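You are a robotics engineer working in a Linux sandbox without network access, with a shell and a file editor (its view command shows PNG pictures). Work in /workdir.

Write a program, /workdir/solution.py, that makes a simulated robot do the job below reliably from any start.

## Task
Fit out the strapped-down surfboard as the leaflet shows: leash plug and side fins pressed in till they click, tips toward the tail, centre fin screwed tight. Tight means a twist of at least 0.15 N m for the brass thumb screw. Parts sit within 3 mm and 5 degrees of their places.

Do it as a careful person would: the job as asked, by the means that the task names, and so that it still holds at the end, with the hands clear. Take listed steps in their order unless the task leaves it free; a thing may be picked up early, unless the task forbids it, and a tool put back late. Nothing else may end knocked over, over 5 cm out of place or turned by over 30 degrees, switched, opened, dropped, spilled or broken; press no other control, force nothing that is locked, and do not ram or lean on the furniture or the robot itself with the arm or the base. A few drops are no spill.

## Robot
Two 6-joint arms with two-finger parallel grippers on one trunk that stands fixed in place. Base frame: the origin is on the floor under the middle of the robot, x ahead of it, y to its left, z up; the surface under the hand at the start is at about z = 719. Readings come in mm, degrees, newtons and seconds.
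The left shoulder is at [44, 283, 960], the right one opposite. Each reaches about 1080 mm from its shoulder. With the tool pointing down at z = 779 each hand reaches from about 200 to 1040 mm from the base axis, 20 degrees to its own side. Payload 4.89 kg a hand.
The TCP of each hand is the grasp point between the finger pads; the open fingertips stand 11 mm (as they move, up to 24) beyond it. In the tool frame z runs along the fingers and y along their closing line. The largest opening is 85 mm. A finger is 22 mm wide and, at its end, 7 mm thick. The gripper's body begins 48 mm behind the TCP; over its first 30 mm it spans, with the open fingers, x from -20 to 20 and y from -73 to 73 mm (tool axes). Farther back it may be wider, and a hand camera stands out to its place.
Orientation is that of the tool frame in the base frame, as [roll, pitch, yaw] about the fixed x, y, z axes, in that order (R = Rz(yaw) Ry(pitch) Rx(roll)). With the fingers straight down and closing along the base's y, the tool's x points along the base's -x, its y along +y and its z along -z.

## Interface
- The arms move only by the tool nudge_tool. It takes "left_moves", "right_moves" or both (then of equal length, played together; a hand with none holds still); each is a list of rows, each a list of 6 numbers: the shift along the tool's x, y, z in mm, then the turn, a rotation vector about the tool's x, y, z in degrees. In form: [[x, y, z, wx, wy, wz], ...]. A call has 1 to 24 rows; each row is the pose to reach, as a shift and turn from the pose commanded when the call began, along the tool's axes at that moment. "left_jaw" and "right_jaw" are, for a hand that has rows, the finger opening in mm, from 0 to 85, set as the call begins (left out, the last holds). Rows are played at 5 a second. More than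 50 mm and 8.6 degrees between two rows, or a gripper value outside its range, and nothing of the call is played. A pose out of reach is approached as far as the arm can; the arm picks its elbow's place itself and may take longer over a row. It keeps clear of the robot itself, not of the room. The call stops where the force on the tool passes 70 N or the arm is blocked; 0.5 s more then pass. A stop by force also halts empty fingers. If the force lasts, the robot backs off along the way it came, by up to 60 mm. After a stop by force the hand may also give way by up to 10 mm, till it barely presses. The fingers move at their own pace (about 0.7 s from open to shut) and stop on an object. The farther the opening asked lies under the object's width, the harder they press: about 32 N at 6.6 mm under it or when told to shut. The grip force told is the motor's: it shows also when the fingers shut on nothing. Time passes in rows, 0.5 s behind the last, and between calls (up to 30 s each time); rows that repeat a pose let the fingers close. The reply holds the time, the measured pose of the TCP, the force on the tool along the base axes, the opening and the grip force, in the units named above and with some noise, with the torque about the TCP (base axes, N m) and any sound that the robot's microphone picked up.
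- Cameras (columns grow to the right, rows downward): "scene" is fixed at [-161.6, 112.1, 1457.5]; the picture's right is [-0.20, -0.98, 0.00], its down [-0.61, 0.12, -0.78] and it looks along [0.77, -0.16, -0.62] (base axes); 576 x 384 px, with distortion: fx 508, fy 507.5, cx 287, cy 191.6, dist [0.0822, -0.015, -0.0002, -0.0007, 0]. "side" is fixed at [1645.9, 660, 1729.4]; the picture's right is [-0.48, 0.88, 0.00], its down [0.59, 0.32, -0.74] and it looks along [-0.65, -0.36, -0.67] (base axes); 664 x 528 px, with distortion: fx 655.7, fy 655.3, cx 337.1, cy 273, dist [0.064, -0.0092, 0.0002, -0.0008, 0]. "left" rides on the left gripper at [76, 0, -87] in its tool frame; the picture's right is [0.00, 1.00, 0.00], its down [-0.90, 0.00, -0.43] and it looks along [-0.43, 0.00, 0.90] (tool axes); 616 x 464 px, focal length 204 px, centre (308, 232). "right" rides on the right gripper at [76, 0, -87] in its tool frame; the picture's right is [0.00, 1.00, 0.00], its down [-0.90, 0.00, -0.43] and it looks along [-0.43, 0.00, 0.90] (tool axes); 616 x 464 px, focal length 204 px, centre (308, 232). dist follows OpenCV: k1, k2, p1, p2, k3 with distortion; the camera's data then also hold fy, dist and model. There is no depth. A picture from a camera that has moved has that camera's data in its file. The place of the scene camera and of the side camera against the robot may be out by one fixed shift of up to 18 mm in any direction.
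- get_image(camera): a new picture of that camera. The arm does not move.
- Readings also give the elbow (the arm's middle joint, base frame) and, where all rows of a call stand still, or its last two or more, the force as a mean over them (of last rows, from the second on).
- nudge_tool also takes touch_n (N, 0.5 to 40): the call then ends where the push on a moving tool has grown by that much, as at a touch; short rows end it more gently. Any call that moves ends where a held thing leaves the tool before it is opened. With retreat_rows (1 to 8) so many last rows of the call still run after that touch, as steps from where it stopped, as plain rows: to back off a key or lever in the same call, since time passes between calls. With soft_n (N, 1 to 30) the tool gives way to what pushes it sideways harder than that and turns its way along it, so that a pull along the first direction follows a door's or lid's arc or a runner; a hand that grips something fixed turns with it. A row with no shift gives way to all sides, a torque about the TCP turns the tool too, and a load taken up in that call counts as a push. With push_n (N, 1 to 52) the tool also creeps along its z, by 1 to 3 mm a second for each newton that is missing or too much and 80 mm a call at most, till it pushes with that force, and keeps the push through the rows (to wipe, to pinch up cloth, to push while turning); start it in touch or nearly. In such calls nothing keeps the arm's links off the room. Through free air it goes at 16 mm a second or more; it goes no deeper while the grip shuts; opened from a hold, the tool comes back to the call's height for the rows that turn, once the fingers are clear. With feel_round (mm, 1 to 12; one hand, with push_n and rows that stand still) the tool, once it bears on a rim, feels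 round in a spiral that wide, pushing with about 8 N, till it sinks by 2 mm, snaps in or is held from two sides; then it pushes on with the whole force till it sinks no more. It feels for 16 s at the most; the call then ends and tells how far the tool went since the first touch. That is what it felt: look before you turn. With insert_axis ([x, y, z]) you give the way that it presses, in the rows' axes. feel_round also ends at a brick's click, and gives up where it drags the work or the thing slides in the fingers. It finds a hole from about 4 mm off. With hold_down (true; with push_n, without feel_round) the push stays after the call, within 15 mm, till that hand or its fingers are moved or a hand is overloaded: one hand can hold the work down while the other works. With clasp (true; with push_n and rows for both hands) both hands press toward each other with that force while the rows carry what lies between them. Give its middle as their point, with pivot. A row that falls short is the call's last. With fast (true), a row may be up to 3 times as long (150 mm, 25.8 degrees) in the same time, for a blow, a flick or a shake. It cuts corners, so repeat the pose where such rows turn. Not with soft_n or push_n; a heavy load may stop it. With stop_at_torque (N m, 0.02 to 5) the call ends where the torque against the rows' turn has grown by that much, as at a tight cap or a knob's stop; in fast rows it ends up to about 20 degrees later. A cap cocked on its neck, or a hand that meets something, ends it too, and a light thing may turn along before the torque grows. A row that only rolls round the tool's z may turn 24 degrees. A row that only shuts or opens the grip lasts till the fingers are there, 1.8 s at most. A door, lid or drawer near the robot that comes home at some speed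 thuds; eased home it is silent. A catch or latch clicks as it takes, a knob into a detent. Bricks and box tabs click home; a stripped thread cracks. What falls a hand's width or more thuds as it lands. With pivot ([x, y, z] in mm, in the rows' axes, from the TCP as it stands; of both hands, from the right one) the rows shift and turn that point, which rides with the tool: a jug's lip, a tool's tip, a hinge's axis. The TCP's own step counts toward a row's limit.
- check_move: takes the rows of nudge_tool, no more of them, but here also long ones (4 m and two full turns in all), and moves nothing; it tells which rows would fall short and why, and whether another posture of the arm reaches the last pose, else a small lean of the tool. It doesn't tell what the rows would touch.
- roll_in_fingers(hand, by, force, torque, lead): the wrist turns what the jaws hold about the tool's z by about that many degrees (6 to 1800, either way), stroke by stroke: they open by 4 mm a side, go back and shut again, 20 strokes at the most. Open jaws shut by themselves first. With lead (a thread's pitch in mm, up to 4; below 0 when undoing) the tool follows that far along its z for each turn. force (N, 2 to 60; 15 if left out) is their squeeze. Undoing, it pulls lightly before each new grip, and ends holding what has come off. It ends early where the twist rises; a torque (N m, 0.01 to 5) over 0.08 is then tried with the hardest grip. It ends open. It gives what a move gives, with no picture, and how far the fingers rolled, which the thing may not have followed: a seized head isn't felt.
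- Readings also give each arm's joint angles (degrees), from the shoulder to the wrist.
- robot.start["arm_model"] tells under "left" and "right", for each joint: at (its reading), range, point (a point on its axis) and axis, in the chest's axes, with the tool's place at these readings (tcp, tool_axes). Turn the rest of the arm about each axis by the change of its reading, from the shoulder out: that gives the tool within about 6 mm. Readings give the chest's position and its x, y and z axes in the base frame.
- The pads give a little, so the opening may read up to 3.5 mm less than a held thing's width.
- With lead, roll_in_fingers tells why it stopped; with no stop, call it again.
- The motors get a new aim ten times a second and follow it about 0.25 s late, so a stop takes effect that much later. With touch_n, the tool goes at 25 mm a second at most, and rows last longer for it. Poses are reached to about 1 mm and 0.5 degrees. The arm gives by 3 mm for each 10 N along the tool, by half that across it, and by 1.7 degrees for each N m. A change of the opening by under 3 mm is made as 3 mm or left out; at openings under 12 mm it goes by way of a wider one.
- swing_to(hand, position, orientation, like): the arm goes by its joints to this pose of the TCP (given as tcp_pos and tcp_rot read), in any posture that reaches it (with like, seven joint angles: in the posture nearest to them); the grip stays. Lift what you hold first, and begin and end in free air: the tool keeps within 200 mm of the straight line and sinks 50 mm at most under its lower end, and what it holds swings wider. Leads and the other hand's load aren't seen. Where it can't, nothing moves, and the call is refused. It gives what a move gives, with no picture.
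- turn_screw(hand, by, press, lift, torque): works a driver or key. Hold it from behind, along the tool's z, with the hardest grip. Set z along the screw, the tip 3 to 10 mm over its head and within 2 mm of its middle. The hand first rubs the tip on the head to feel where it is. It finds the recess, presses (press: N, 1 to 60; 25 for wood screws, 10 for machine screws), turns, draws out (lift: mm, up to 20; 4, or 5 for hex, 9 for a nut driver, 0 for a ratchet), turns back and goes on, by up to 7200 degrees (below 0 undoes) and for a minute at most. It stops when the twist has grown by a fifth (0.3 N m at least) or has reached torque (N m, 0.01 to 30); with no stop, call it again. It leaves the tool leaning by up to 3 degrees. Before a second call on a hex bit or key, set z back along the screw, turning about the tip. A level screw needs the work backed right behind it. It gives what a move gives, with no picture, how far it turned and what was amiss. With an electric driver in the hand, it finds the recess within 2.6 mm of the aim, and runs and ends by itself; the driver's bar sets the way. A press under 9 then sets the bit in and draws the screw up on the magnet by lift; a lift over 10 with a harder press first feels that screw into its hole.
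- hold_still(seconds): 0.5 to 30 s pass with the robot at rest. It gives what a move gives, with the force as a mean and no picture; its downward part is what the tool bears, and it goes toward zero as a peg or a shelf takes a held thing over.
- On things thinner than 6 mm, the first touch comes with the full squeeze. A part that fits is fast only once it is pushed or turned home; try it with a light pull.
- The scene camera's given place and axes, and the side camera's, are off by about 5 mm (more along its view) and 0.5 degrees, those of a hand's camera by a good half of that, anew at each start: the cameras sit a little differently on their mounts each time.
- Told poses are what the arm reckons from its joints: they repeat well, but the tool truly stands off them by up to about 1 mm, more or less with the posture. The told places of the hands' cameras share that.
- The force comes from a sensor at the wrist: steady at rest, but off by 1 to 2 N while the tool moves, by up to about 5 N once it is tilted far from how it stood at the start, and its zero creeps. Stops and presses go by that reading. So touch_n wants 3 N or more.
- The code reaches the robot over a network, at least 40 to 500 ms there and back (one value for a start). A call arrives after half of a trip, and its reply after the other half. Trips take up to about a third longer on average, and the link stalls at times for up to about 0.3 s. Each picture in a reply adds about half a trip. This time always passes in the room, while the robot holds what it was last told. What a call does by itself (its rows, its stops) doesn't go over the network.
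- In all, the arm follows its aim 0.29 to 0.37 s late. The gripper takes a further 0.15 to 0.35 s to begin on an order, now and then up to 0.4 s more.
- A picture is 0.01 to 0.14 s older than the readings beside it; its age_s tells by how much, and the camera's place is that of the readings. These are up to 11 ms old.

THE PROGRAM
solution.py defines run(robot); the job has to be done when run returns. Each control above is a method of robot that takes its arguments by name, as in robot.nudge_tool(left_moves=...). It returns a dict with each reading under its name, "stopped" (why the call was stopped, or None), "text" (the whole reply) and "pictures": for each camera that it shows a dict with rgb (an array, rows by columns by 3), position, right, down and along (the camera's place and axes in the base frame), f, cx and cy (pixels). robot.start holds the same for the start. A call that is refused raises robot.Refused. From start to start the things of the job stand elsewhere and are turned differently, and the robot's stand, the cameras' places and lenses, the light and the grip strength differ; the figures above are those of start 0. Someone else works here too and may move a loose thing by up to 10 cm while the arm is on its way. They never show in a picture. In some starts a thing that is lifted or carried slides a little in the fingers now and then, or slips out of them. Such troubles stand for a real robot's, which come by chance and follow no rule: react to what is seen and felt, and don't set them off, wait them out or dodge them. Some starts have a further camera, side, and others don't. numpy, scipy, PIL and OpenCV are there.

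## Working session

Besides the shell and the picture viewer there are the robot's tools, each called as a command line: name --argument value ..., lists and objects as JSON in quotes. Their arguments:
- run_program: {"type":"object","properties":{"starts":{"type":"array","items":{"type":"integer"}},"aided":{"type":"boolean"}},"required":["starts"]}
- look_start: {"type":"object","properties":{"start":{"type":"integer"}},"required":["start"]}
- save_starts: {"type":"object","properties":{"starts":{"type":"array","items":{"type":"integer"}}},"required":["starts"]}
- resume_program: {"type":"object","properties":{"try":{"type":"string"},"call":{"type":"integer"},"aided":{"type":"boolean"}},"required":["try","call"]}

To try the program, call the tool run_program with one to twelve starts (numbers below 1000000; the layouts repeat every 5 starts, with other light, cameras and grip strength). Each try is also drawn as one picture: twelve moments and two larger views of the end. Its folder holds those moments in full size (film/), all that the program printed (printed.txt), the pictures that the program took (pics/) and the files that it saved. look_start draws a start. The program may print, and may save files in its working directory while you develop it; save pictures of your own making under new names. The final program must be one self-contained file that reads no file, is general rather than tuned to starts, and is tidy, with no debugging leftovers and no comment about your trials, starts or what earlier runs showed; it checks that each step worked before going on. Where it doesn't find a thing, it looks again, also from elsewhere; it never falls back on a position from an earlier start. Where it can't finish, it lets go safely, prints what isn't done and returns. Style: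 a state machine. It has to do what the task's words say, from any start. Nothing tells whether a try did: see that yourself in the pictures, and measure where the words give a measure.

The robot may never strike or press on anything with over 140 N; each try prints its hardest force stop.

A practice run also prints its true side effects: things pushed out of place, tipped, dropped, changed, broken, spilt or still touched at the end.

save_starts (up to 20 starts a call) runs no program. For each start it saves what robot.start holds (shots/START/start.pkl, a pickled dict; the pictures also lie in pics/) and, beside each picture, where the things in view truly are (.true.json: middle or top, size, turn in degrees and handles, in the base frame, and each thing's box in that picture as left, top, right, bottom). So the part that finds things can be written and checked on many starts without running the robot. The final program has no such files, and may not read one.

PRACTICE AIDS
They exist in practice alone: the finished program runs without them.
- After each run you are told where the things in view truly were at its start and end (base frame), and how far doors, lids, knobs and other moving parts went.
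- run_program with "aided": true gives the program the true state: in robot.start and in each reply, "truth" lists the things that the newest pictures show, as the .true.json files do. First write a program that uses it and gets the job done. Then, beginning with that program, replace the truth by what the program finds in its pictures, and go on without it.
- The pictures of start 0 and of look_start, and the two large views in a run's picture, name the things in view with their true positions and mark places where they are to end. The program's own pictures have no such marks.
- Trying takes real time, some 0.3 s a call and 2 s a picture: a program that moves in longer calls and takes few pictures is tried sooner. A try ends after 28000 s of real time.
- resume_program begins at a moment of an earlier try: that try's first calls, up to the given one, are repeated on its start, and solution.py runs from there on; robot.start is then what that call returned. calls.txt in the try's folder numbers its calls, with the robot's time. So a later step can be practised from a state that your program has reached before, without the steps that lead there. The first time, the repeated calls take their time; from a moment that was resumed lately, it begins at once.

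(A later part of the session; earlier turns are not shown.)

```bash
cd /workdir && cat src/4_plan.py
```

```text
# ------------------------------------------------------------------------------ planning

# hold: the tool's pose in the part's frame.  The hand comes and goes along its z by `run_in`.
# Only a `firm` grip is used to press a fin home; one that `drags` bears on the part and never shuts.
Grip = namedtuple("Grip", "hold opening width run_in cost firm by_edges drags", defaults=[True, False, False])
# A pose at which a part is let go, in the board's frame, with its foot `sunk` into the board.
Place = namedtuple("Place", "pose sunk final")
Move = namedtuple("Move", "cost arm grip source place")
Step = namedtuple("Step", "name shape x y")


class Part:
    def __init__(self, shape, where, slot=None):
        self.shape, self.pose, self.slot = shape, where, slot
        self.first_pose = where
        self.suspects = []
        self.fastened = self.fitted = False


def leaflet(far):
    """The steps in their order; of each pair of fins, the one beyond the centre fin comes first."""
    return [Step("leash plug", PLUG, 0, 0), Step("centre fin", TEAL, -113.1, 0), Step("thumb screw", SCREW, -201.1, 0),
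            Step("far front fin", ORANGE, -300, 135 * far), Step("near front fin", ORANGE, -300, -135 * far),
            Step("far rear fin", YELLOW, -150, 110 * far), Step("near rear fin", YELLOW, -150, -110 * far)]


def face_grips(fin):
    """Pinches of the blade's middle or tip, leaning toward nose or tail, with the palm clear."""
    for firm, lean, turn in itertools.product((True, False), range(-60, 61, 5), (0, 180)):
        x, z, cost = (0.1, 0.62, 0) if firm else (0.34, 0.85, 220)
        hold = pose(x * fin.height, 0, z * fin.height, ry=lean) @ DOWN @ pose(rz=turn)
        edge = apply(inv(hold), fin.hull)
        back = max(0, -38 - edge[np.abs(edge[:, 0]) < 35, 2].min())
        run_in = 30 - edge[:, 2].min() - back
        yield Grip(hold @ pose(z=-back), 26, (1.5, 9.0), run_in, cost + abs(lean) + turn / 3, firm)


def edge_grips(fin):
    """Grips across the blade's chord from either side: a deep one, and some with the fingers' ends only."""
    opening, width = min(85, fin.chord_width + 22), (0.75 * fin.chord_width, 1.15 * fin.chord_width)
    shallow = [(lean, 10 - fingertip(fin.chord_width), 300 + abs(lean - 55)) for lean in (30, 40, 50, 70, 90, 110, 130)]
    for (lean, depth, cost), side, turn in itertools.product([(50, 2, 150)] + shallow, (1, -1), (90, -90)):
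        hold = fin.chord @ pose(rx=side * lean) @ DOWN @ pose(z=depth, rz=turn)
        yield Grip(hold, opening, width, 55 + depth, cost + 20 * (side * turn > 0), depth > 0, True)


def tab_grips(fin):
    """A blade that lies flat is too thin to pinch; so its tab or tongue is pinched, or the fingertips drag the tab."""
    tab, length, half = pose(z=-7), 2 * fin.half_tab, fin.thickness / 2
    kinds = [(tab, length - 18, length - 18, -half)]
    if length < 75:
        kinds.append((tab, 85, length, half - 0.5))
    if fin is TEAL:
        kinds.append((pose(-81, 0, -5, ry=90), 26, 6, half - 0.5))
    for (frame, opening, width, bite), lean, side, turn in itertools.product(
            kinds, (45, 65, 85, 125, 140), (1, -1), (90, -90)):
        corner = pose(0, side * 11 * np.sign(90 - lean), fingertip(width))
        hold = frame @ pose(y=side * bite, rx=side * lean) @ DOWN @ inv(corner) @ pose(rz=turn)
        yield Grip(hold, opening, (width - 4, width + 4), 50, 300 + abs(lean - 85), False, False, bite < 0)


def round_grips(shape):
    """Grips across the head from above, from aside or from below, with the fingertips off the ground."""
    tips = [(0, -13, 0), (10, -12.5, 0), (20, -11, 0), (30, -9, 1), (45, -7, 1.5),
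            (90, -shape.head / 2, 6), (135, -9.5, 1.5), (150, -7, 1), (180, -4, 0)]
    for (lean, z, beyond), turn, flip in itertools.product(tips, (0, 90) if shape is PLUG else (0,), (0, 180)):
        hold = pose(z=z, rz=turn) @ pose(ry=lean) @ DOWN @ pose(z=beyond - fingertip(24), rz=flip)
        yield Grip(hold, 38, (20.0, 27.0), 26, 2 * min(lean, 45) + turn / 6)


def grips_for(shape):
    if isinstance(shape, Fin):
        return [*face_grips(shape), *edge_grips(shape), *tab_grips(shape)]
    return list(round_grips(shape))


def alike(shape, where):
    """The poses that come to the same for a round part that stands on an end."""
    if isinstance(shape, Fin) or abs(where[2, 2]) < 0.9:
        return [where]
    return [where @ pose(rz=turn) for turn in range(0, 360, 180 if shape is PLUG and where[2, 2] > 0 else 20)]


def laid_flat(fin, frame):
    """A fin on either face, with its chord across the origin of a level frame and its tip toward the frame's x."""
    return [frame @ pose(z=fin.thickness / 2, ry=90) @ pose(rz=side) @ inv(fin.chord) for side in (90, -90)]


def drag_path(fin, start, end):
    middle = pose(*fin.middle)
    return [row @ inv(middle) for row in rows_through([start @ middle, end @ middle], 15)]


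class Bench:
    """What is known of the workplace, and the ways that the arms may take through it."""

    def __init__(self, arms, board):
        self.arms, self.board = arms, board
        self.rack = None
        self.table_edge = np.inf    # how far from the board's middle the table ends on the robot's side
        self.parts = []

    def stock_rack(self, rack, order):
        self.rack = rack
        self.parts = [Part(fin, rack @ pose(y=y), y) for y, fin in zip(RACK_SLOTS, order)]

    def find_table_edge(self, views):
        y = -self.far_side * STRAP_ANCHOR
        edge = line_edges((80, y, -BOARD_OVER_TABLE), (400, y, -BOARD_OVER_TABLE), (0, np.sign(y), 0), 4)
        fit = fit_pose([(view, edge, any_edge) for view in views], self.board, (0, 15, 0, 0, 0, 0), (10, 4, 2))
        print('Edge', six(inv(self.board) @ fit.pose)[1], round(fit.share, 2), fit.count)  # DBG
        if fit.count > 60:
            self.table_edge = abs(y + (inv(self.board) @ fit.pose)[1, 3])

    def other(self, arm):
        return self.arms[1 - self.arms.index(arm)]

    @property
    def table(self):
        return self.board[2, 3] - BOARD_OVER_TABLE

    @property
    def far_side(self):
        return -np.sign(inv(self.board)[1, 3])

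    def outside(self, points):
        """How far points lie outside the table, the board and the rack, seen from above."""
        x, y, _ = np.moveaxis(apply(inv(self.board), points), -1, 0)
        table = -self.far_side * y - self.table_edge
        board = np.maximum(np.abs(y) - np.interp(x, *BOARD_PLAN), x - BOARD_PLAN[0][-1])
        x, y, _ = np.moveaxis(apply(inv(self.rack), points), -1, 0)
        return table, board, np.max([RACK_PLAN[0][0] - x, x - RACK_PLAN[0][1], np.abs(y) - RACK_PLAN[1][1]], axis=0)

    def ground(self, points):
        """The points of the board, the rack or the table under these."""
        _, off_board, off_rack = self.outside(points)
        height = np.select([off_board < 0, off_rack < 0], [self.board[2, 3], self.rack[2, 3] - 1], self.table)
        return points * (1, 1, 0) + height[..., None] * UP

    def mask(self, view, sought, point):
        """Hides the other parts in a view, where they could cover or be taken for the one sought at a point."""
        eye = view.camera[:3, 3]
        for part in self.parts:
            nearer = norm(apply(part.pose, part.shape.middle) - eye) < norm(point - eye)
            if part is not sought and (nearer or part.shape is sought.shape or isinstance(sought.shape, Round)):
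                view.hide(apply(part.pose, part.shape.crown), 2)
        return view

    def fit_loose(self, views, shape, guess):
        return fit_resting(views, shape, guess, self.ground(apply(guess, shape.balance))[2])

    def find(self, views, shape, point, half, hunches):
        """The best fit for a part that lies anyhow within `half` of a point, or else at one of these poses."""
        def plausible(fit):
            middle = apply(fit.pose, shape.middle)
            over = (middle - self.ground(middle))[2]
            return fit.count > 50 and (over > -12 or over < -55) and paint_share(views, shape, fit.pose) > 0.3

        if len(views) < 2:
            return Fit(hunches[0], 0.0, 0)
        ground = self.ground(level_grid(placed(self.board, point), half, 3))
        if isinstance(shape, Fin):
            guesses = fin_poses(views, shape, ground, self.board)
        else:
            guesses = [where for spot in round_spots(views, shape, ground)[:3] for where in resting_poses(shape, spot)]
        fits = [self.fit_loose(views, shape, guess) for guess in hunches + guesses]
        for fit in sorted(fits, key=lambda fit: -fit.count * (2 - 1 / max(fit.share, 0.01)))[:3]: print('    fit', round(fit.share, 2), fit.count, 'paint', round(paint_share(views, shape, fit.pose), 2), six(inv(self.board) @ fit.pose), round(tilt(fit.pose)))  # DBG
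        return best_of(fit if plausible(fit) else fit._replace(share=0.0) for fit in fits)

    def clearance(self, balls, ignore, arms):
        """The least room from balls to the table, board, rack, leaflet, all parts but one and these arms."""
        centres = balls[:, :3]
        x, y, z = apply(inv(self.board), centres).T
        off_table, off_board, off_rack = self.outside(centres)
        before_leaflet = 185 + 0.35 * z - self.far_side * y
        rooms = [np.clip(off_table, z + BOARD_OVER_TABLE, z + BOARD_OVER_TABLE + 14),
                 np.max([off_board, z, -55 - z], axis=0),
                 np.maximum(off_rack, centres[:, 2] - self.rack[2, 3] + 1),
                 np.max([before_leaflet, z - 185, -130 - x], axis=0)]
        hulls = np.vstack([apply(where, part.shape.hull)
                           for part in self.parts if part is not ignore for where in [part.pose] + part.suspects])
        rooms.append(cKDTree(hulls, balanced_tree=False).query(centres)[0] - 3)
        for others in (arm.balls for arm in arms):
            rooms.append(np.min(norm(centres[:, None] - others[:, :3], axis=2) - others[:, 3], axis=1))
        return np.min(np.min(rooms, axis=0) - balls[:, 3])

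    def room(self, arm, tools, opening, part=None, held=None, alone=False):
        """The least room round the arm, and round the part if it is held and may sag, at these poses."""
        balls = [arm.posture(tool, opening).balls for tool in tools]
        if held is not None:
            sag = UP * (12 if isinstance(part.shape, Fin) else 0)
            balls += [np.insert(apply(tool @ held, part.shape.hull) - sag, 3, 3, axis=1) for tool in tools]
        return self.clearance(np.vstack(balls), part, [] if alone else [self.other(arm)])

    def way_over(self, arm, corners, floor, margin, room):
        """The lowest way over a line of poses that keeps above a floor; None if there is none."""
        stations = corners[:1]
        for corner in corners[1:]:
            stations += arm.sweep(stations[-1], corner)
        line = stations[:1] + rows_through(stations, 28)

        def lifted(tool, height):
            return arm.within_reach(raised(tool, height - tool[2, 3]), 2)

        heights = np.r_[line[0][2, 3], np.full(len(line) - 2, floor), line[-1][2, 3]]
        for i, tool in enumerate(line):
            while (lack := margin - room([lifted(tool, heights[i])])) > 0:
                heights[i] += max(lack, 6)
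                if heights[i] > floor + 500:
                    return None
        heights = np.minimum(np.maximum.accumulate(heights), np.maximum.accumulate(heights[::-1])[::-1])
        way = [*map(lifted, line, ndimage.maximum_filter(heights, 3)), corners[-1]]
        rows = rows_through(corners[:1] + way, 28)
        clear = room(rows) > min(0, room(corners[:1]) - 1) and all(arm.reaches(row, 0, 0) for row in rows[2:])
        return way if clear else None

    def route(self, arm, goal, opening, part=None, held=None):
        """A clear way to a pose, or None.  A part is carried low and along the fins, so that it could not fall far."""
        def room(tools):
            return self.room(arm, tools, opening, part, held)

        def risk(way):
            points = np.array([tool[:3, 3] for tool in [start] + way])
            drops = (points - self.ground(points))[:, 2]
            return norm(np.diff(points, axis=0), axis=1) @ (20 + drops[1:] - min(drops[0], drops[-1]))

        def over(tool, x, y):
            return placed(tool, apply(self.board, (x, y, 0)))

        def drawn_in(tool):
            return pose(*140 * unit((arm.base - tool[:3, 3]) * (1, 1, 0))) @ tool

        def ways(detours, floors, margin):
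            for floor, detour in itertools.product(floors, detours):
                if way := self.way_over(arm, [start, *detour, goal], floor, margin, room):
                    yield way

        start = arm.aim
        low, high = sorted((start[2, 3], goal[2, 3]))
        if held is not None:
            (x, y, _), (goal_x, goal_y, _) = apply(inv(self.board), [start[:3, 3], goal[:3, 3]])
            lanes = [[over(goal, min(x, 140), lane), over(goal, goal_x, lane)] for lane in (goal_y, -95, -60, 60, 95)]
            lanes += [[over(start, min(x, 160), y), *lane] for lane in lanes]
            if best := min(ways([[], *lanes], [low], 13), key=risk, default=None):
                return best
        detours = [[], [drawn_in(goal)], [drawn_in(start)], [drawn_in(start), drawn_in(goal)],
                   [arm.upright(arm.base + (520, 0, 140))]]
        return next(ways(detours, (high, low), 20), None)

    def lookout(self, arms, point, wishes, nearest, part):
        """An arm and a free pose from which its camera has a point in plain sight, about from a direction wished."""
        options = []
        for distance, slant, bearing, side in itertools.product(
                nearest + np.arange(0, 200, 60), (55, 40, 22), range(0, 360, 20), (1, -1)):
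            frame = placed(self.board, point) @ pose(rz=bearing)
            eye = apply(frame @ pose(rx=side * slant), UP * distance)
            tool = placed(frame @ pose(rx=side * max(0, slant - 38)) @ DOWN, eye)
            tool = tool @ pose(*-CAMERA + (distance / 6, 0, 0))
            astray = np.arccos(min(1, np.max(unit(np.array(wishes)) @ unit(eye - point))))
            options += [(astray + distance / 300 + np.dot(gap(arm.aim, tool), (1 / 2000, 1 / 400)), arm, tool)
                        for arm in arms]
        for _, arm, tool in sorted(options, key=lambda option: option[0]):
            if arm.reaches(tool, 12) and self.room(arm, [tool], 85) > 24:
                sight = np.linspace(point, apply(tool, CAMERA), 20)[2:]
                if self.clearance(np.insert(sight, 3, 5, axis=1), part, [self.other(arm)]) > 0 and self.route(arm, tool, 85):
                    return arm, tool
        return None

    def places(self, step, part):
        """A part's own place, then those from which it can be taken anew, by another grip or hand."""
        shape, far = step.shape, self.far_side
        sunk = shape.depth - shape.standing
        places = [Place(pose(step.x, step.y, shape.standing), sunk, True)]
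        if isinstance(shape, Round):
            lying = [where for where in resting_poses(shape, np.array([step.x - 80, -55 * far, -1]))
                     if apply(where, shape.hull)[:, 2].min() > -4]
        else:
            if step.y * far > 0:
                places.append(Place(pose(step.x, -step.y, shape.standing), sunk, False))
            places.append(Place(inv(self.board) @ part.first_pose, sunk, False))
            if shape is not TEAL:
                places += [Place(place.pose @ pose(rz=180), sunk, False) for place in places]
            rail = np.array([(x, -far * np.interp(x, *BOARD_PLAN)) for x in range(-410, 0, 65)])
            edges = [pose(*(a + b) / 2, rz=heading(b - a) - 90 * far) for a, b in zip(rail, rail[1:])]
            if self.table_edge < np.inf:
                edges += [pose(x, -far * self.table_edge, -BOARD_OVER_TABLE, rz=-90 * far) for x in (100, 150)]
            frames = [edge @ pose(x=17) for edge in edges]
            frames += [pose(-310, 70 * far, rz=turn) @ pose(x=20) for turn in range(0, 360, 60)]
            lying = [where for frame in frames for where in laid_flat(shape, frame)
                     if self.elbow_room(part, [self.board @ where]) > 2]
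        return places + [Place(where, 0, False) for where in lying]

    def elbow_room(self, part, poses):
        """The least room beside a fin that lies flat at these poses."""
        points = np.vstack([apply(where, part.shape.hull) for where in poses]) + 8 * UP
        return self.clearance(np.insert(points, 3, 3, axis=1), part, [])

    def drag_cost(self, part, start, end):
        """What it costs to drag a part straight from pose to pose; infinite unless it lies flat, is borne and meets nothing."""
        if isinstance(part.shape, Round) or start[2, 1] * end[2, 1] < 0.999 or abs(start[2, 3] - end[2, 3]) > 3:
            return np.inf
        path = drag_path(part.shape, start, end)
        borne = [part.shape.balance, (-part.shape.half_tab, 0, 0), (part.shape.half_tab, 0, 0)]
        outside = self.outside(np.array([apply(where, borne) for where in [start] + path]))
        overhang = outside[int(start[2, 3] > self.board[2, 3])].max(axis=1)
        clear = self.elbow_room(part, path) > min(0, self.elbow_room(part, [start]) - 1)
        return 5 * len(path) if clear and overhang.max() <= max(-8, overhang[0]) else np.inf

    def strain(self, arm, grip, part, where):
        """What it costs in reach and room to use a grip on a part at a pose; infinite if it can't be done."""
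        tool = where @ grip.hold
        tools = [tool, tool @ pose(z=-grip.run_in / 2), tool @ pose(z=-grip.run_in), raised(tool, 26)]
        if tool[2, 2] > 0.1 or not all(arm.reaches(each, 2) for each in tools):
            return np.inf
        room, posture = self.room(arm, tools, grip.opening, part, alone=True), arm.posture(tools[-1])
        if room < 0 or self.room(arm, [tool], np.mean(grip.width), part, alone=True) < 0:
            return np.inf
        return 2 * max(0, 14 - posture.slack) + 4 * max(0, 6 - room) + abs(posture.roll) / 20

    def plan(self, part, places, shunned=(), in_hand=None):
        """The first move of the cheapest chain of moves that brings a part to the first of these places.

        shunned: poses of the tool at which grasps have failed; in_hand: the arm and grip that hold it now.
        """
        holds = list(itertools.product(self.arms, grips_for(part.shape))) + [in_hand] * bool(in_hand)
        prices = np.array([200 + grip.cost for _, grip in holds])

        def strains(where, failed=()):
            poses = alike(part.shape, where)
            table = np.array([[self.strain(arm, grip, part, each)
                               + sum(80 * np.exp(-gap(each @ grip.hold, tool)[1] / 30) for tool in failed)
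                               for arm, grip in holds] for each in poses])
            return table.min(axis=0), np.array(poses)[table.argmin(axis=0)]

        def drags(start):
            costs = [self.drag_cost(part, start, self.board @ place.pose) for place in places]
            return np.where([grip.drags for _, grip in holds], np.c_[costs], 0)

        here, sources = strains(part.pose, shunned)
        if in_hand:
            here = np.r_[np.full(len(holds) - 1, np.inf), 0]
        there, targets = map(np.array, zip(*(strains(self.board @ place.pose) for place in places)))
        hops = np.min(there[:, None] + there + prices + [drags(self.board @ place.pose) for place in places], axis=2)
        to_go = np.r_[0, np.full(len(places) - 1, np.inf)]
        for _ in places:
            to_go = np.minimum(to_go, np.min(hops + to_go, axis=1))
        costs = here + prices + drags(part.pose) + there + to_go[:, None]
        i, j = np.unravel_index(costs.argmin(), costs.shape)
        return Move(costs[i, j], *holds[j], sources[j], places[i]._replace(pose=inv(self.board) @ targets[i, j]))
```

```bash
cd /workdir && sed -n 1,300p src/5_job.py
```

```text
# ------------------------------------------------------------------------- state machine

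class State(Enum):
    SURVEY = auto()
    CALIBRATE = auto()
    STUDY_RACK = auto()
    CHOOSE = auto()
    LOCATE = auto()
    DRAG = auto()
    GRASP = auto()
    CARRY = auto()
    SET_DOWN = auto()
    ENTER = auto()
    PRESS_FIN = auto()
    PRESS_PLUG = auto()
    TIGHTEN = auto()
    INSPECT = auto()
    RECOVER = auto()
    SHOW = auto()
    SEARCH = auto()
    GIVE_UP = auto()
    FINISH = auto()
    DONE = auto()


FASTENING = {PLUG: State.PRESS_PLUG, SCREW: State.TIGHTEN}
SETBACKS_PER_STEP = 10
ROUNDS_PER_STEP = 16
SEARCH_AREAS = ((140, -40), (-150, 0), (350, -70), (-420, 0), (140, 200), (-150, -200))


def search_pattern(shape):
    """The offsets at which a part's foot is tried, the nearest first."""
    if isinstance(shape, Fin):
        offsets = itertools.product((0, 1.6, -1.6), np.arange(-4, 5) * 0.7)
    else:
        offsets = [(1.1 * (i + j / 2), 0.95 * j) for i, j in itertools.product(range(-3, 4), repeat=2)]
    return sorted((offset for offset in offsets if norm(offset) < 3.4), key=norm)


class Job:
    """Each state is the method of its name; it returns the next state or raises Trouble."""

    def __init__(self, robot):
        self.link = Link(robot)
        self.arms = [Arm(self.link, name) for name in ("left", "right")]
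        self.bench = None
        self.todo = leaflet(1)
        self.setbacks = self.rounds = 0
        self.shunned = []
        self.arm = self.part = self.grip = self.place = None
        self.site = None    # the board's pose as the working hand finds it round the place
        self.held = None    # the part's pose in the tool frame
        self.clicks = 0     # how many had been heard before the part was entered

    def run(self):
        state = State.SURVEY
        while state is not State.DONE:
            try:
                state = getattr(self, state.name.lower())()
            except Trouble as trouble:
                print(f"{state.name}: {trouble}")
                state = self.after_trouble_in(state)
        print("Not done: " + ", ".join(step.name for step in self.todo) if self.todo else "All parts are fitted.")

    def after_trouble_in(self, state):
        self.setbacks += 1
        if state is State.FINISH:
            return State.DONE
        if state is State.GIVE_UP:
            return State.FINISH
        if self.setbacks > SETBACKS_PER_STEP:
            return State.GIVE_UP
        return state if self.part is None else State.RECOVER

    # ---- moves that several states share

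    def way_to(self, arm, goal, *load):
        way = self.bench.route(arm, goal, *load)
        if way is None:
            raise Trouble(f"there is no clear way for the {arm.name} arm")
        return way

    def travel(self, arm, goal, jaw):
        """Takes an empty hand to a pose; while a part is astray, it feels its way down."""
        way = self.way_to(arm, goal, max(jaw, arm.opening))
        if self.part and self.part.suspects:
            arm.glide(*way[:-1], jaw=jaw)
            arm.glide(goal, step=10, touch=8)
        else:
            arm.glide(*way, jaw=jaw)

    def park(self, arm):
        rest = arm.upright(arm.base + (390, arm.side * 180, 140))
        if gap(arm.aim, rest)[0] > 20:
            self.travel(arm, rest, arm.opening)

    def look_from(self, arm, tool, jaw=85):
        if self.held is None:
            self.park(self.bench.other(arm))
        self.travel(arm, tool, jaw)
        return arm.look()

    def look_at(self, point, frame, bearings, slant, nearest):
        """Yields a free hand's view of a point for each choice of bearings in a level frame, if there is one."""
        arms = [arm for arm in self.arms if self.held is None or arm is not self.arm]
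        for choice in bearings:
            wishes = [(frame @ pose(rz=bearing) @ pose(ry=slant))[:3, 2] for bearing in choice]
            if lookout := self.bench.lookout(arms, point, wishes, nearest, self.part):
                yield self.look_from(*lookout)

    def holding(self):
        return self.held is not None and self.grip.width[0] < self.arm.opening < self.grip.width[1]

    def check_hold(self):
        if not self.holding():
            raise Trouble(f"the {self.part.shape.name} is not in the fingers")

    def lift(self, height):
        self.arm.glide(self.arm.within_reach(raised(self.arm.aim, height), 1), step=5)

    def bring(self, tool):
        """Carries the held part to a pose of the tool."""
        arm = self.arm
        self.park(self.bench.other(arm))
        arm.glide(*self.way_to(arm, arm.within_reach(tool, 2), arm.opening, self.part, self.held), step=30)
        self.check_hold()

    def let_go(self):
        arm = self.arm
        self.part.pose, self.held = arm.tool @ self.held, None
        arm.set_jaw(self.grip.opening)
        arm.glide(arm.within_reach(arm.aim @ pose(z=-self.grip.run_in), 1), step=12)

    def tool_for(self, depth, offset=(0, 0)):
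        """The pose of the tool that has the held part's foot this deep at its place."""
        return self.site @ pose(*offset, self.place.sunk - depth) @ self.place.pose @ inv(self.held)

    def foot(self):
        """The offset and the depth of the held part's foot at its place."""
        offset = apply(inv(self.site) @ self.arm.tool @ self.held - self.place.pose, -UP * self.part.shape.depth)
        return offset[:2], self.place.sunk - offset[2]

    def bear_down(self, enough):
        """Presses harder step by step, keeping the tool over one spot, till enough() or 50 N; then eases off."""
        arm = self.arm
        spot = arm.tool[:3, 3]
        for _ in range(30):
            drift = (arm.tool[:3, 3] - spot)[:2] * (arm.force[2] > 6)
            arm.move(pose(*(-0.6 * drift), -2.5) @ arm.aim, step=1.3)
            print('   press', (arm.tool[:3, 3] - spot) @ self.site[:3, :3], 'tool over mouth', round(arm.tool[2, 3] - self.site[2, 3], 1), 'F', arm.force @ self.site[:3, :3], arm.opening)  # DBG
            done = enough()
            if done or arm.force[2] > 50:
                break
        arm.move(placed(arm.aim, (*spot[:2], arm.tool[2, 3])), step=4)
        return done

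    # ---- finding the work

    def survey(self):
        """Finds the board and the rack roughly, in the first pictures or else from other places."""
        arms = {arm.name: arm for arm in self.arms}
        pictures = self.link.robot.start["pictures"]
        if self.setbacks:
            for arm in self.arms:
                out = (380 + 90 * (self.setbacks % 3), arm.side * (-80 + 160 * (self.setbacks % 2)), 220)
                tool = arm.upright(arm.base + out)
                arm.glide(raised(arm.aim, max(0, tool[2, 3] - arm.aim[2, 3])), tool)
            pictures = {name: self.link.call("get_image", camera=name)["pictures"][name] for name in pictures}
        views = [View(picture, arms.get(name)) for name, picture in pictures.items()]
        fits = [fit for fit in (find_board(view, self.arms[0].base[2] - 150) for view in views) if fit]
        if not fits:
            raise Trouble("the board's fin boxes are not in sight")
        bench = Bench(self.arms, max(fits, key=lambda fit: fit.count).pose)
        for view in views:
            view.balance(bench.board)
        around = bench.board @ pose(100, 0, RACK_OVER_TABLE - BOARD_OVER_TABLE)
        rack, order, score = find_rack(views, around, 450, 6, range(-180, 180, 10))
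        print('survey', len(fits), score, six(inv(bench.board) @ rack))  # DBG
        if score < 0.15:
            raise Trouble("the rack of fins is not in sight")
        bench.stock_rack(rack, order)
        self.bench, self.todo = bench, leaflet(bench.far_side)
        return State.CALIBRATE

    def calibrate(self):
        """Finds each hand camera's true seat, and the board's pose, from views of the flanges."""
        bench = self.bench
        boards = {}
        for arm in sorted(self.arms, key=lambda arm: -norm(arm.base - bench.rack[:3, 3])):
            over = apply(bench.board, (-140 + 10 * self.setbacks, -30 * bench.far_side, 170 + 5 * self.setbacks))
            middle = arm.within_reach(placed(DOWN, over), 35)[:3, 3]
            tools = [arm.upright(middle - UP * drop, roll)
                     for drop, roll in ((0, -50), (0, 120), (115, 120), (115, 30), (115, -60))]
            tools += [arm.upright(middle - UP * 170) @ pose(rx=lean) @ pose(z=-130) for lean in (-28, 28)]
            views = [self.look_from(arm, arm.within_reach(tool, 15)) for tool in tools]
            first = find_board(views[0], bench.board[2, 3]) or find_board(views[1], bench.board[2, 3])
            mount, fit = fit_mount(views, first.pose if first else bench.board)
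            print(arm.name, six(mount).round(2), round(fit.share, 2), fit.count, six(fit.pose).round(2))  # DBG
            if fit.share < 0.8 or fit.count < 600:
                raise Trouble(f"the {arm.name} camera's views of the board do not agree")
            arm.mount, arm.calibrated, bench.board = mount, True, fit.pose
            arm.gains = views[1].balance(bench.board)
            boards[arm] = fit.pose
        bench.board = between(*boards.values(), 0.5)
        for arm, board in boards.items():
            arm.bias = apply(board - bench.board, (-140, 0, 0))
            arm.aim = pose(*-arm.bias) @ arm.aim
        return State.STUDY_RACK

    def study_rack(self):
        """Finds the rack, its fins, the plug and the screw from close above."""
        bench = self.bench
        arm = min(self.arms, key=lambda arm: norm(arm.base - bench.rack[:3, 3]))
        around = placed(bench.board, (*bench.rack[:2, 3], bench.table + RACK_OVER_TABLE))
        tools = [around @ pose(-20 - 10 * self.setbacks, y, 190 + 15 * self.setbacks) @ DOWN for y in (-120, 0, 110)]
        tools = [arm.rolled(tool, np.clip(arm.posture(tool).roll, -150, 150)) for tool in tools]
        views = [self.look_from(arm, arm.within_reach(tool, 15)) for tool in tools]
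        rack, order, score = find_rack(views, around, 90 + 30 * self.setbacks, 3, range(-180, 180, 4))
        fit = fit_rack(views, rack, dict(zip(RACK_SLOTS, order)), (6, 6, 0.3, 0, 0, 2), (7, 4, 2))
        print(arm.name, 'rack', score, six(inv(rack) @ fit.pose), fit.share, six(inv(bench.board) @ fit.pose))  # DBG
        if score < 0.15 or fit.share < 0.55:
            raise Trouble("the fins in the rack are not made out")
        bench.stock_rack(fit.pose, order)
        bench.find_table_edge(views)
        for view, part in itertools.product(views, bench.parts):
            view.hide(apply(part.pose, part.shape.crown), 2)
        for shape in (PLUG, SCREW):
            found = bench.find(views, shape, bench.rack[:3, 3], 240, [bench.rack @ pose(*RACK_SCREW)])
            bench.parts.append(Part(shape, found.pose))
        self.setbacks = 0
        return State.CHOOSE

    # ---- fetching

    @property
    def seat(self):
        """Where the present step's part ends, in the board's frame."""
        step = self.todo[0]
        return pose(step.x, step.y, step.shape.seated)

    def stands_in(self):
        """Whether the plug or the screw stands in its mouth, a loose plug with its bar along the board."""
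        shape, offset = self.part.shape, inv(self.bench.board @ self.seat) @ self.part.pose
        turned = shape is PLUG and offset[2, 3] > 8 and abs(wrap(heading(offset[:3, 0]), 180)) > 3
        inside = norm(offset[:2, 3]) < 3 and offset[2, 3] + shape.seated < shape.standing + 3 and tilt(offset) < 10
        return isinstance(shape, Round) and inside and not turned

    def choose(self):
        """Ticks off a step whose part is home; else picks the part, arm, grip and place for the next move."""
        if not self.todo:
            return State.FINISH
        bench, step = self.bench, self.todo[0]
        parts = [part for part in bench.parts if part.shape is step.shape and not part.fitted]
        parts = [part for part in parts if part.slot is None] or parts
        self.part = parts[0]
        offset = inv(bench.board @ self.seat) @ self.part.pose
        if self.part.fastened and norm(offset[:3, 3]) < 3 and tilt(offset) < 4:
            self.part.fitted, self.setbacks, self.rounds, self.shunned = True, 0, 0, []
            self.todo.pop(0)
            return State.CHOOSE
        self.rounds += 1
        if self.rounds > ROUNDS_PER_STEP:
            return State.GIVE_UP
        if self.stands_in():
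            return FASTENING[step.shape]
        for allowed in (1, 2, None):
            plans = [(bench.plan(part, bench.places(step, part)[:allowed], self.shunned), part) for part in parts]
            move, self.part = min(plans, key=lambda plan: plan[0].cost)
            if move.cost < np.inf:
                _, self.arm, self.grip, self.part.pose, self.place = move
                print(step.name, self.arm.name, 'cost', round(move.cost), 'slot', self.part.slot, 'grip', six(self.grip.hold @ DOWN), self.grip.firm, 'to', six(self.place.pose), self.place.final)  # DBG
                return State.LOCATE
        raise Trouble(f"no hand can bring the {step.shape.name} to its place")

    def locate(self):
        """Brings the open hand up to the part and sees where that is now."""
        arm, grip, part, bench = self.arm, self.grip, self.part, self.bench
        self.shunned.append(part.pose @ grip.hold)
        ready = grip.hold @ pose(z=-grip.run_in)
        if isinstance(part.shape, Round):
            views = []
            for height in (65, 0):
                tool = arm.within_reach(raised(part.pose @ ready, height), 1)
                views.append(self.look_from(arm, tool, grip.opening))
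                fit = bench.fit_loose(views, part.shape, part.pose)
                print('  located', six(inv(part.pose) @ fit.pose), round(fit.share, 2), expect(part, fit.pose), truth_of(part))  # DBG
                if fit.share < 0.55:
                    raise Trouble(f"the {part.shape.name} is no longer where it was")
                part.pose = fit.pose
        else:
            view = self.look_from(arm, part.pose @ ready, grip.opening)
            if part.slot is not None:
                stock = {other.slot: other.shape for other in bench.parts if other.slot is not None}
                fit = fit_rack([view], bench.rack, stock, (1, 1, 0.3, 0, 0, 0.2), (3, 2))
                print('  located', six(inv(part.pose) @ fit.pose @ pose(y=part.slot)), round(fit.share, 2), fit.count)  # DBG
                part.pose = fit.pose @ pose(y=part.slot)
            elif tilt(part.pose) > 60:
```

```bash
cd /workdir && sed -n 301,560p src/5_job.py; cat dev/wrap.py dev/off.py dev/ed.py
```

```text
                fit = fit_part([view], part.shape, part.pose, (2, 2, 0, 0, 0, 2), (5, 3, 2), pose(*part.pose[:3, 3]))
                print('  located', six(inv(part.pose) @ fit.pose), round(fit.share, 2), fit.count)  # DBG
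                if fit.share < 0.45:
                    raise Trouble(f"the {part.shape.name} is no longer where it was")
                part.pose = fit.pose
        return State.DRAG if grip.drags else State.GRASP

    def drag(self):
        """Bears on a flat fin's tab with the fingertips and slides it toward its place, as far as the arm can go."""
        arm, grip, part, bench = self.arm, self.grip, self.part, self.bench
        path = drag_path(part.shape, part.pose, bench.board @ self.place.pose)
        path = [part.pose, *itertools.takewhile(lambda where: bench.strain(arm, grip, part, where) < np.inf, path)]
        arm.glide(raised(part.pose @ grip.hold, 3), step=5, touch=6)
        part.pose = path[-1]
        arm.move(*(raised(where @ grip.hold, -3) for where in path[:1] * 3 + path), step=8)
        print('  dragged', len(path), arm.force, arm.opening)  # DBG
        self.lift(50)
        return State.SEARCH

    def grasp(self):
        """Shuts the fingers on the part and lifts it clear."""
        arm, grip, part = self.arm, self.grip, self.part
        self.held, part.slot = inv(grip.hold), None
        if not arm.move(part.pose @ grip.hold, step=5, touch=6):
            raise Trouble(f"the hand met something at the {part.shape.name}")
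        offset = six(inv(arm.tool) @ part.pose @ grip.hold)
        self.held = pose(*(offset * (1, 0, 1, 0, 1, 0))) @ self.held
        arm.set_jaw(0)
        print('  shut', arm.opening, arm.read('gripper_force'), arm.force, six(inv(arm.aim) @ arm.tool))  # DBG
        self.check_hold()
        self.shunned.pop()
        part.fastened = False
        self.lift(26)
        return State.CARRY

    def carry(self):
        """Brings the part over its place, and sees where exactly that is."""
        arm, shape, bench = self.arm, self.part.shape, self.bench
        self.site = bench.board
        self.bring(self.tool_for(-40))
        arm.glide(self.tool_for(-20), step=5, touch=5)
        view = arm.look()
        self.check_hold()
        if self.grip.by_edges:
            fit = fit_part([view], shape, arm.tool @ self.held, (3, 1, 2, 0.5, 4, 0.3), (8, 4, 2))
            print('  in hand', six(inv(arm.tool @ self.held) @ fit.pose), round(fit.share, 2))  # DBG
            self.held = inv(arm.tool) @ fit.pose
        print('  expect', expect(self.part, arm.tool @ self.held), arm.opening, truth_of(self.part, arm.tool @ self.held))  # DBG
        if not self.place.sunk:
            return State.SET_DOWN
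        view.hide(apply(arm.tool @ self.held, shape.hull), 2)
        self.site = board_near(view, bench.board, self.place.pose)
        if shape is SCREW:
            hole = ring_edges((*self.seat[:2, 3], -1.5), 2.3, 24)
            fit = fit_pose([(view, hole, any_edge)], self.site, (1, 0.5, 0, 0, 0, 0), (3, 2))
            print('  hole', six(inv(self.site) @ fit.pose), round(fit.share, 2), fit.count)  # DBG
            self.site = fit.pose
        return State.ENTER

    def set_down(self):
        """Lays the part on the board, to take it anew."""
        self.arm.move(self.tool_for(-4), step=3, touch=4)
        self.arm.move(self.tool_for(0), step=0.8, touch=3)
        self.let_go()
        return State.SEARCH

    # ---- fitting

    def enter(self):
        """Lowers the part's foot into the mouth; where it meets the rim, it is tried a little beside."""
        arm, shape = self.arm, self.part.shape
        self.clicks, rim = self.link.clicks(), 0.0
        for offset in search_pattern(shape):
            if arm.move(self.tool_for(rim - 1.5, offset), step=2, touch=4, rest=3) and norm(arm.force[:2]) < 2.2:
                arm.move(self.tool_for(rim + shape.entry + 1.5, offset), step=0.8, touch=3, rest=3)
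                walled_in = False
            else:
                walled_in = norm(offset) > 0 and norm(arm.force[:2]) > 1.2 * abs(arm.force[2])
            self.check_hold()
            at, sunk = self.foot()
            print('   aim', np.array(offset), 'at', at, round(sunk, 1), 'F', arm.force @ self.site[:3, :3], walled_in)  # DBG
            if walled_in or sunk > min(rim, 0) + shape.entry:
                break
            rim = sunk
            if rim < (-2.5 if isinstance(shape, Fin) else -12):
                raise Trouble(f"the {shape.name} touches too early")
        else:
            raise Trouble(f"the {shape.name} does not go in")
        self.site = pose(*0.2 * arm.force[:2]) @ self.site @ pose(*at)
        arm.move(self.tool_for(sunk + 0.5), rest=3)
        if isinstance(shape, Fin):
            return State.PRESS_FIN
        self.let_go()
        return FASTENING[shape]

    def press_fin(self):
        """Presses a side fin till it clicks and the centre fin till it bottoms; one to be taken anew is only stood in."""
        arm, part = self.arm, self.part
        home = self.place.final and self.grip.firm
        clicks = self.clicks + (home and part.shape is not TEAL)
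        arm.move(self.tool_for(11), step=2, touch=5, rest=3)
        print('   deep', self.foot(), arm.force)  # DBG
        if not self.bear_down(lambda: self.link.clicks() >= clicks and arm.force[2] > (12 if home else 1.5)):
            raise Trouble(f"the {part.shape.name} did not go home")
        part.fastened = home
        self.let_go()
        return State.INSPECT

    def measure(self, view, where):
        """Sees how the part sits in its mouth, which leaves it little play but in height.  False if it is not made out."""
        bench, part, shape = self.bench, self.part, self.part.shape
        self.site = board_near(view, bench.board, where)
        play = (2, 0.3, 3, 0.3, 3, 0) if isinstance(shape, Fin) else (0.3, 0.3, 3, 0, 0, 0)
        home = self.site @ where
        fit = best_of(fit_part([view], shape, raised(home, rise), play, (6, 3, 2), floor=home[2, 3] - shape.seated)
                      for rise in (shape.standing - shape.seated, 0))
        if shape is PLUG:
            fit = fit._replace(pose=fit.pose @ pose(rz=bar_turn([view], fit.pose)))
        print('  sits', shape.name, six(inv(home) @ fit.pose), round(fit.share, 2), fit.count, view.arm.name, six(inv(fit.pose) @ view.camera)[:3], truth_of(part, fit.pose))  # DBG
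        made_out = fit.share > 0.55 and fit.count > 20
        if made_out:
            part.pose = bench.board @ inv(self.site) @ fit.pose
        return made_out

    def stand_over(self):
        """Sets the hand that reaches best upright over the plug or screw, and sees how that stands."""
        shape = self.part.shape
        tool = self.bench.board @ pose(*self.seat[:2, 3], shape.standing + fingertip(36) + 10) @ DOWN
        self.arm = max(self.arms, key=lambda arm: min(8, arm.posture(tool).slack) + (arm is self.arm))
        if not self.measure(self.look_from(self.arm, tool, 36), self.seat):
            raise Trouble(f"the {shape.name} does not stand in its place")

    def press_plug(self):
        """Presses the plug with the shut fingers till it clicks and lies low."""
        self.stand_over()
        if not self.stands_in():
            return State.CHOOSE
        arm = self.arm
        home = self.site @ self.seat @ pose(z=fingertip(0)) @ DOWN
        arm.set_jaw(0)
        arm.move(raised(home, -5), step=2, touch=3)
        self.bear_down(lambda: self.link.clicks() > self.clicks and arm.force[2] > 20)
        self.part.fastened = arm.tool[2, 3] - home[2, 3] < 2
        print('   proud', arm.tool[2, 3] - home[2, 3])  # DBG
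        self.lift(40)
        if not self.part.fastened:
            raise Trouble("the leash plug did not go home")
        return State.INSPECT

    def tighten(self):
        """Rolls the screw in the fingers till the twist is well over what counts as tight."""
        self.stand_over()
        if not self.stands_in():
            return State.CHOOSE
        arm = self.arm
        arm.glide(self.site @ self.seat @ pose(z=fingertip(24) - 4.2) @ DOWN, step=4, touch=5)
        for _ in range(6):
            stopped = self.link.call("roll_in_fingers", hand=arm.name, by=720, force=20, torque=0.25, lead=0.4)["stopped"]
            print('   roll', self.link.readings.get('fingers rolled'), stopped, arm.tool[2, 3] - self.site[2, 3], arm.force)  # DBG
            if stopped:
                break
        self.part.fastened = "rose to the torque" in str(stopped)
        arm.reset_aim()
        self.lift(25)
        if not self.part.fastened:
            raise Trouble("the thumb screw did not come tight")
        return State.INSPECT

    def inspect(self):
        """Looks at the part from aside, and from other sides if need be, to measure how it sits in its mouth."""
        bench, part = self.bench, self.part
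        where = self.seat if part.fastened else self.place.pose
        part.pose = bench.board @ where
        middle = apply(part.pose, part.shape.core).mean(axis=0)
        if not any(self.measure(view, where) for view in self.look_at(middle, bench.board, ((90, -90), (60,), (-120,)), 55, 170)):
            raise Trouble(f"the {part.shape.name} is not seen in its place")
        return State.CHOOSE

    # ---- setbacks and the end

    def recover(self):
        """Frees the hand after a setback, and has the part looked at anew, in the fingers or where it lies."""
        self.link.call("hold_still", seconds=2)
        for arm in self.arms:
            arm.reset_aim()
        if self.holding():
            return State.SHOW
        if self.held is not None:
            self.let_go()
        return State.SEARCH

    def show(self):
        """Has the other hand's camera look at the held part, to learn how it now sits in the fingers."""
        arm, part, shape, bench = self.arm, self.part, self.part.shape, self.bench
        foot = apply(arm.tool @ self.held, -UP * shape.depth)
        self.lift(max(5, 45 - (foot - bench.ground(foot))[2]))
        part.pose = arm.tool @ self.held
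        closing = pose(rz=heading(arm.tool[:3, 1]))
        views = list(self.look_at(apply(part.pose, -UP * 25), closing, ((25, 205), (-25, 155)), 55, 170))
        for view in views:
            view.hide_hand(arm)
        views.append(arm.look())
        self.check_hold()
        play = (8, 3, 8, 4, 8, 4) if self.grip.by_edges else (8, 0, 8, 0, 8, 0)
        fit = best_of(fit_part(views, shape, raised(part.pose, -sag), play, (18, 12, 6, 3, 2), arm.tool)
                      for sag in (0, 12, 25))
        print('  shown', six(inv(part.pose) @ fit.pose), round(fit.share, 2), fit.count, len(views), expect(part, fit.pose), truth_of(part, fit.pose))  # DBG
        if fit.share < 0.5:
            raise Trouble(f"the {shape.name} is not made out in the fingers")
        self.held = inv(arm.tool) @ fit.pose
        self.grip = self.grip._replace(hold=inv(self.held))
        self.place = bench.plan(part, bench.places(self.todo[0], part), in_hand=(arm, self.grip)).place
        return State.CARRY

    def search(self):
        """Seeks the part from three sides, round its last place and then all over; a find is confirmed from close by."""
        bench, part, shape = self.bench, self.part, self.part.shape

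        def find_round(point, half, slant, nearest):
            views = [bench.mask(view, part, point)
                     for view in self.look_at(point, bench.board, ((110,), (0,), (-110,)), slant, nearest)]
            fit = bench.find(views, shape, point, half, [part.suspects[-1], part.first_pose, bench.board @ self.seat])
            print('  found' if half > 100 else 'Found', shape.name, round(fit.share, 2), fit.count, apply(inv(bench.board) @ fit.pose, shape.middle).round(), expect(part, fit.pose), truth_of(part, fit.pose))  # DBG
            part.suspects += [fit.pose] * (fit.share > 0.45)
            return fit.share

        part.slot, part.suspects = None, part.suspects + [part.pose]
        areas = apply(bench.board, [(x, y * bench.far_side, 0) for x, y in SEARCH_AREAS])
        for x, y, _ in (part.pose[:3, 3], *areas):
            if find_round(np.array([x, y, bench.board[2, 3] + 30]), 270, 30, 290) > 0.45:
                if find_round(apply(part.suspects[-1], shape.middle), 60, 42, 170) > 0.62:
                    part.pose, part.suspects = part.suspects[-1], []
                    return State.CHOOSE
        print(f"The {shape.name} is nowhere to be seen.")
        return State.GIVE_UP

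    def give_up(self):
        """Lowers what is still held till it rests on the bare table, and lets go."""
        if self.holding():
            spot = self.bench.ground(apply(self.bench.board, (140, 0, 0)))
            self.lift(26)
            under = self.arm.aim[2, 3] - apply(self.arm.aim @ self.held, self.part.shape.hull)[:, 2].min()
            self.bring(placed(self.arm.aim, spot + UP * (under + 110)))
            self.arm.move(raised(self.arm.aim, -115), step=4, touch=4)
        if self.held is not None:
            self.let_go()
        return State.FINISH

    def finish(self):
        """Takes both hands clear of the work."""
        for arm in self.arms if self.bench else ():
            self.park(arm)
        return State.DONE


def run(robot):
    Job(robot).run()


# ======================= development wrapper (not part of the final program)
import pickle as _pk, traceback as _tb, re as _re
np.set_printoptions(precision=2, suppress=True, linewidth=200)
_run = run
class _Rec:
    def __init__(s, robot):
        s._r = robot; s.start = robot.start; s.Refused = robot.Refused; s.log = []; s.truth = robot.start.get('truth'); s.n = 0
        s._keep('start', {}, robot.start)
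    def _keep(s, name, kw, r):
        d = dict(r)
        d['pictures'] = {k: {**p, 'rgb': cv2.imencode('.png', np.asarray(p['rgb']))[1].tobytes()} for k, p in r.get('pictures', {}).items()}
        s.log.append((name, kw, d, _STATE[0]))
    def __getattr__(s, name):
        def f(**kw):
            s.n += 1
            try:
                r = getattr(s._r, name)(**kw)
            except s.Refused as e:
                s.log.append((name, kw, str(e), _STATE[0])); raise
            s._keep(name, kw, r)
            if name == 'get_image' and r.get('truth'): s.truth = r['truth']
            x = [l for l in r['text'].split('\n') if _re.match('heard|stopped', l)]
            if x: print('      #%d' % s.n, name, [l[:150] for l in x])
            return r
        return f
_STATE = ['']
REC = [None]
def truth_of(part, near=None):
    T = [t for t in (REC[0].truth or []) if part.shape.name in t['name']]
    if near is not None and T: T = [min(T, key=lambda t: norm(np.array(t['centre']) - apply(near, part.shape.hull).mean(0)))]
    return ' '.join('T%s y%d t%d f%d' % (np.array(t['centre'], int), t['yaw'], t['tilt'], t['foot_top_z'][0]) for t in T)
def expect(part, where):
    h = part.shape.hull
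    return 'E%s y%.1f t%.1f f%.1f' % (apply(where, (h.max(0) + h.min(0)) / 2).round(1), heading(where[:3, 0]), tilt(where), apply(where, h)[:, 2].min())
import builtins as _b
_LINES = []
def print(*a):
    line = ' '.join(str(x) for x in a); _LINES.append(line)
    if _re.match(r'[A-Z]{3}|X|Not|All|The|Trace', line) or _re.search('crack|force on the tool passed|blocked', line): _b.print(line[:1500 if 'Traceback' in line else 160])
def _wrap_state(name):
    f = getattr(Job, name)
    def g(self):
        _STATE[0] = name
        if name not in QUIET: print('== #%d t=%.0f %s' % (REC[0].n, self.link.readings['t'], name))
        return f(self)
    setattr(Job, name, g)
QUIET = ()
for _s in State:
    if hasattr(Job, _s.name.lower()): _wrap_state(_s.name.lower())
def run(robot):
    REC[0] = rec = _Rec(robot)
    try:
        _run(rec)
    except Exception:
        print(_tb.format_exc())
    finally:
        open('dbg.txt', 'w').write('\n'.join(_LINES) + '\n')
        _b.print('snaps', sum('snap' in l for l in _LINES), 'tight', sum('rose to the torque' in l and '#' in l for l in _LINES))
        _pk.dump(rec.log, open('log.pkl', 'wb'))
import sys,pickle,json,time,types,glob
for f in sorted(glob.glob('/workdir/src/*.py')): exec(compile(open(f).read(),f,'exec'))
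np.set_printoptions(precision=2,suppress=True,linewidth=170)
def save(f,im): cv2.imwrite(f,np.ascontiguousarray(np.clip(im,0,255).astype(np.uint8)[...,::-1]))
def overlay(view,pts,scale=2,crop=None,col=(0,255,0)):
    px=view.project(pts); im=view.rgb.copy(); im[view.hidden>0]=im[view.hidden>0]*0.7+(0,0,40)
    x0=y0=0
    if crop:
        c=np.median(px,axis=0).astype(int); x0=int(np.clip(c[0]-crop,0,im.shape[1]-2*crop)); y0=int(np.clip(c[1]-crop,0,im.shape[0]-2*crop)); im=im[y0:y0+2*crop,x0:x0+2*crop]
    im=np.ascontiguousarray(np.clip(cv2.resize(im,None,fx=scale,fy=scale,interpolation=cv2.INTER_CUBIC),0,255).astype(np.uint8))
    for p in (px-(x0,y0)+0.5)*scale-0.5:
        if abs(p).max()<1e4: cv2.circle(im,(int(round(p[0])),int(round(p[1]))),1,col,-1)
    return im
def tile(ims,cols):
    h=max(i.shape[0] for i in ims); w=max(i.shape[1] for i in ims)
    ims=[np.pad(i,((0,h-i.shape[0]),(0,w-i.shape[1]),(0,0))) for i in ims]
    while len(ims)%cols: ims.append(ims[0]*0)
    return np.vstack([np.hstack(ims[i:i+cols]) for i in range(0,len(ims),cols)])
def old_views(run,mount=(0.3,-3.7,-1.2,0,-0.39,0)):
    s=pickle.load(open('/workdir/shots/0/start.pkl','rb')); link=Link(types.SimpleNamespace(start=s)); arms={n:Arm(link,n) for n in('left','right')}
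    arms['left'].mount=pose(*mount); arms['left'].calibrated=True
    V=[]
    for d in pickle.load(open(f'/workdir/runs/{run}_start0/shots.pkl','rb')):
        link.readings=d['reading']; v=View(d,arms[d['hand']]); v.tag=d['tag']; v.truth=d['truth']; v.reading=d['reading']; V.append(v)
    return V,arms
def load(run):
    log=pickle.load(open(glob.glob(f'/workdir/runs/{run}/log.pkl')[0],'rb'))
    for n,kw,r,st in log:
        if isinstance(r,dict):
            for p in r['pictures'].values(): p['rgb']=cv2.imdecode(np.frombuffer(p['rgb'],np.uint8),1)
    return log
class End(BaseException): pass
class Replay:
    class Refused(Exception): pass
    def __init__(s,log,upto=None): s.log=log; s.start=log[0][2]; s.n=0; s.upto=upto or len(log)-1
    def __getattr__(s,name):
        def f(**kw):
            s.n+=1
            if s.n>s.upto or s.log[s.n][0]!=name: raise End(s.n)
            if isinstance(s.log[s.n][2],str): raise s.Refused(s.log[s.n][2])
            return s.log[s.n][2]
        return f
def views_of(run):
    """all views of a run, with the mounts that it printed"""
    import re
    log=load(run); link=Link(types.SimpleNamespace(start=log[0][2])); arms={n:Arm(link,n) for n in('left','right')}; V={}; boards={}
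    for l in open((glob.glob(f'/workdir/runs/{run}/dbg.txt')+[f'/workdir/runs/{run}/printed.txt'])[0]):
        m=re.match(r'(left|right) \[(.*?)\].*\[(.*?)\]',l)
        if m: a=arms[m[1]]; a.mount=pose(*map(float,m[2].split()[:6])); a.calibrated=True; boards[m[1]]=pose(*map(float,m[3].split()))
    k={'left':0,'right':0}
    for i,(n,kw,r,st) in enumerate(log):
        if isinstance(r,str): continue
        if 'left_tcp_pos' in r: link.readings=r
        if n=='get_image':
            c=kw['camera']; v=View(r['pictures'][c],arms.get(c)); v.state=st; v.truth=r.get('truth'); v.name=c; v.n=i; V[i]=v
            if c in k:
                k[c]+=1
                if k[c]==2 and c in boards: v.balance(boards[c]); arms[c].gains=v.gains
    return V,boards,log
def truth_of(*a): return ''
def expect(*a): return ''
def replay(run,upto=None,quiet=True,stop_at_trouble=0):
    """runs the job on a log; returns the job and the traceback frames' locals at the n-th trouble"""
    import io,contextlib
    log=load(run); job=Job(Replay(log,upto)); state=State.SURVEY; k=0; frames={}
    with contextlib.redirect_stdout(io.StringIO() if quiet else sys.stdout):
        while state is not State.DONE:
            try: state=getattr(job,state.name.lower())()
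            except (Trouble,End) as e:
                k+=1
                if isinstance(e,End) or k==stop_at_trouble:
                    tb=e.__traceback__
                    while tb: frames[tb.tb_frame.f_code.co_name]=dict(tb.tb_frame.f_locals); tb=tb.tb_next
                    break
                state=job.after_trouble_in(state)
    return job,frames
def why(b,arm,goal,opening,part=None,held=None):
    start=arm.aim; print('start',six(start),'goal',six(goal))
    st=[start]+arm.sweep(start,goal)
    for t in [start]+rows_through(st,60):
        p=arm.posture(t); print('  ',t[:3,3],t[:3,2],'slack %.0f roll %.0f'%(p.slack,p.roll),p.easy,'room %.0f'%b.room(arm,[t],opening,part,held))

def sub(f,a,b):
    s=open(f).read(); assert s.count(a)==1,(f,a,s.count(a)); open(f,'w').write(s.replace(a,b))
def cut(f,a,b,new):
    s=open(f).read(); i=s.index(a); j=s.index(b,i) if b else len(s); open(f,'w').write(s[:i]+new+s[j:])
BASE,ARM,VIS,PLAN,JOB=('/workdir/src/'+f for f in ('1_base.py','2_arm.py','3_vision.py','4_plan.py','5_job.py'))
```

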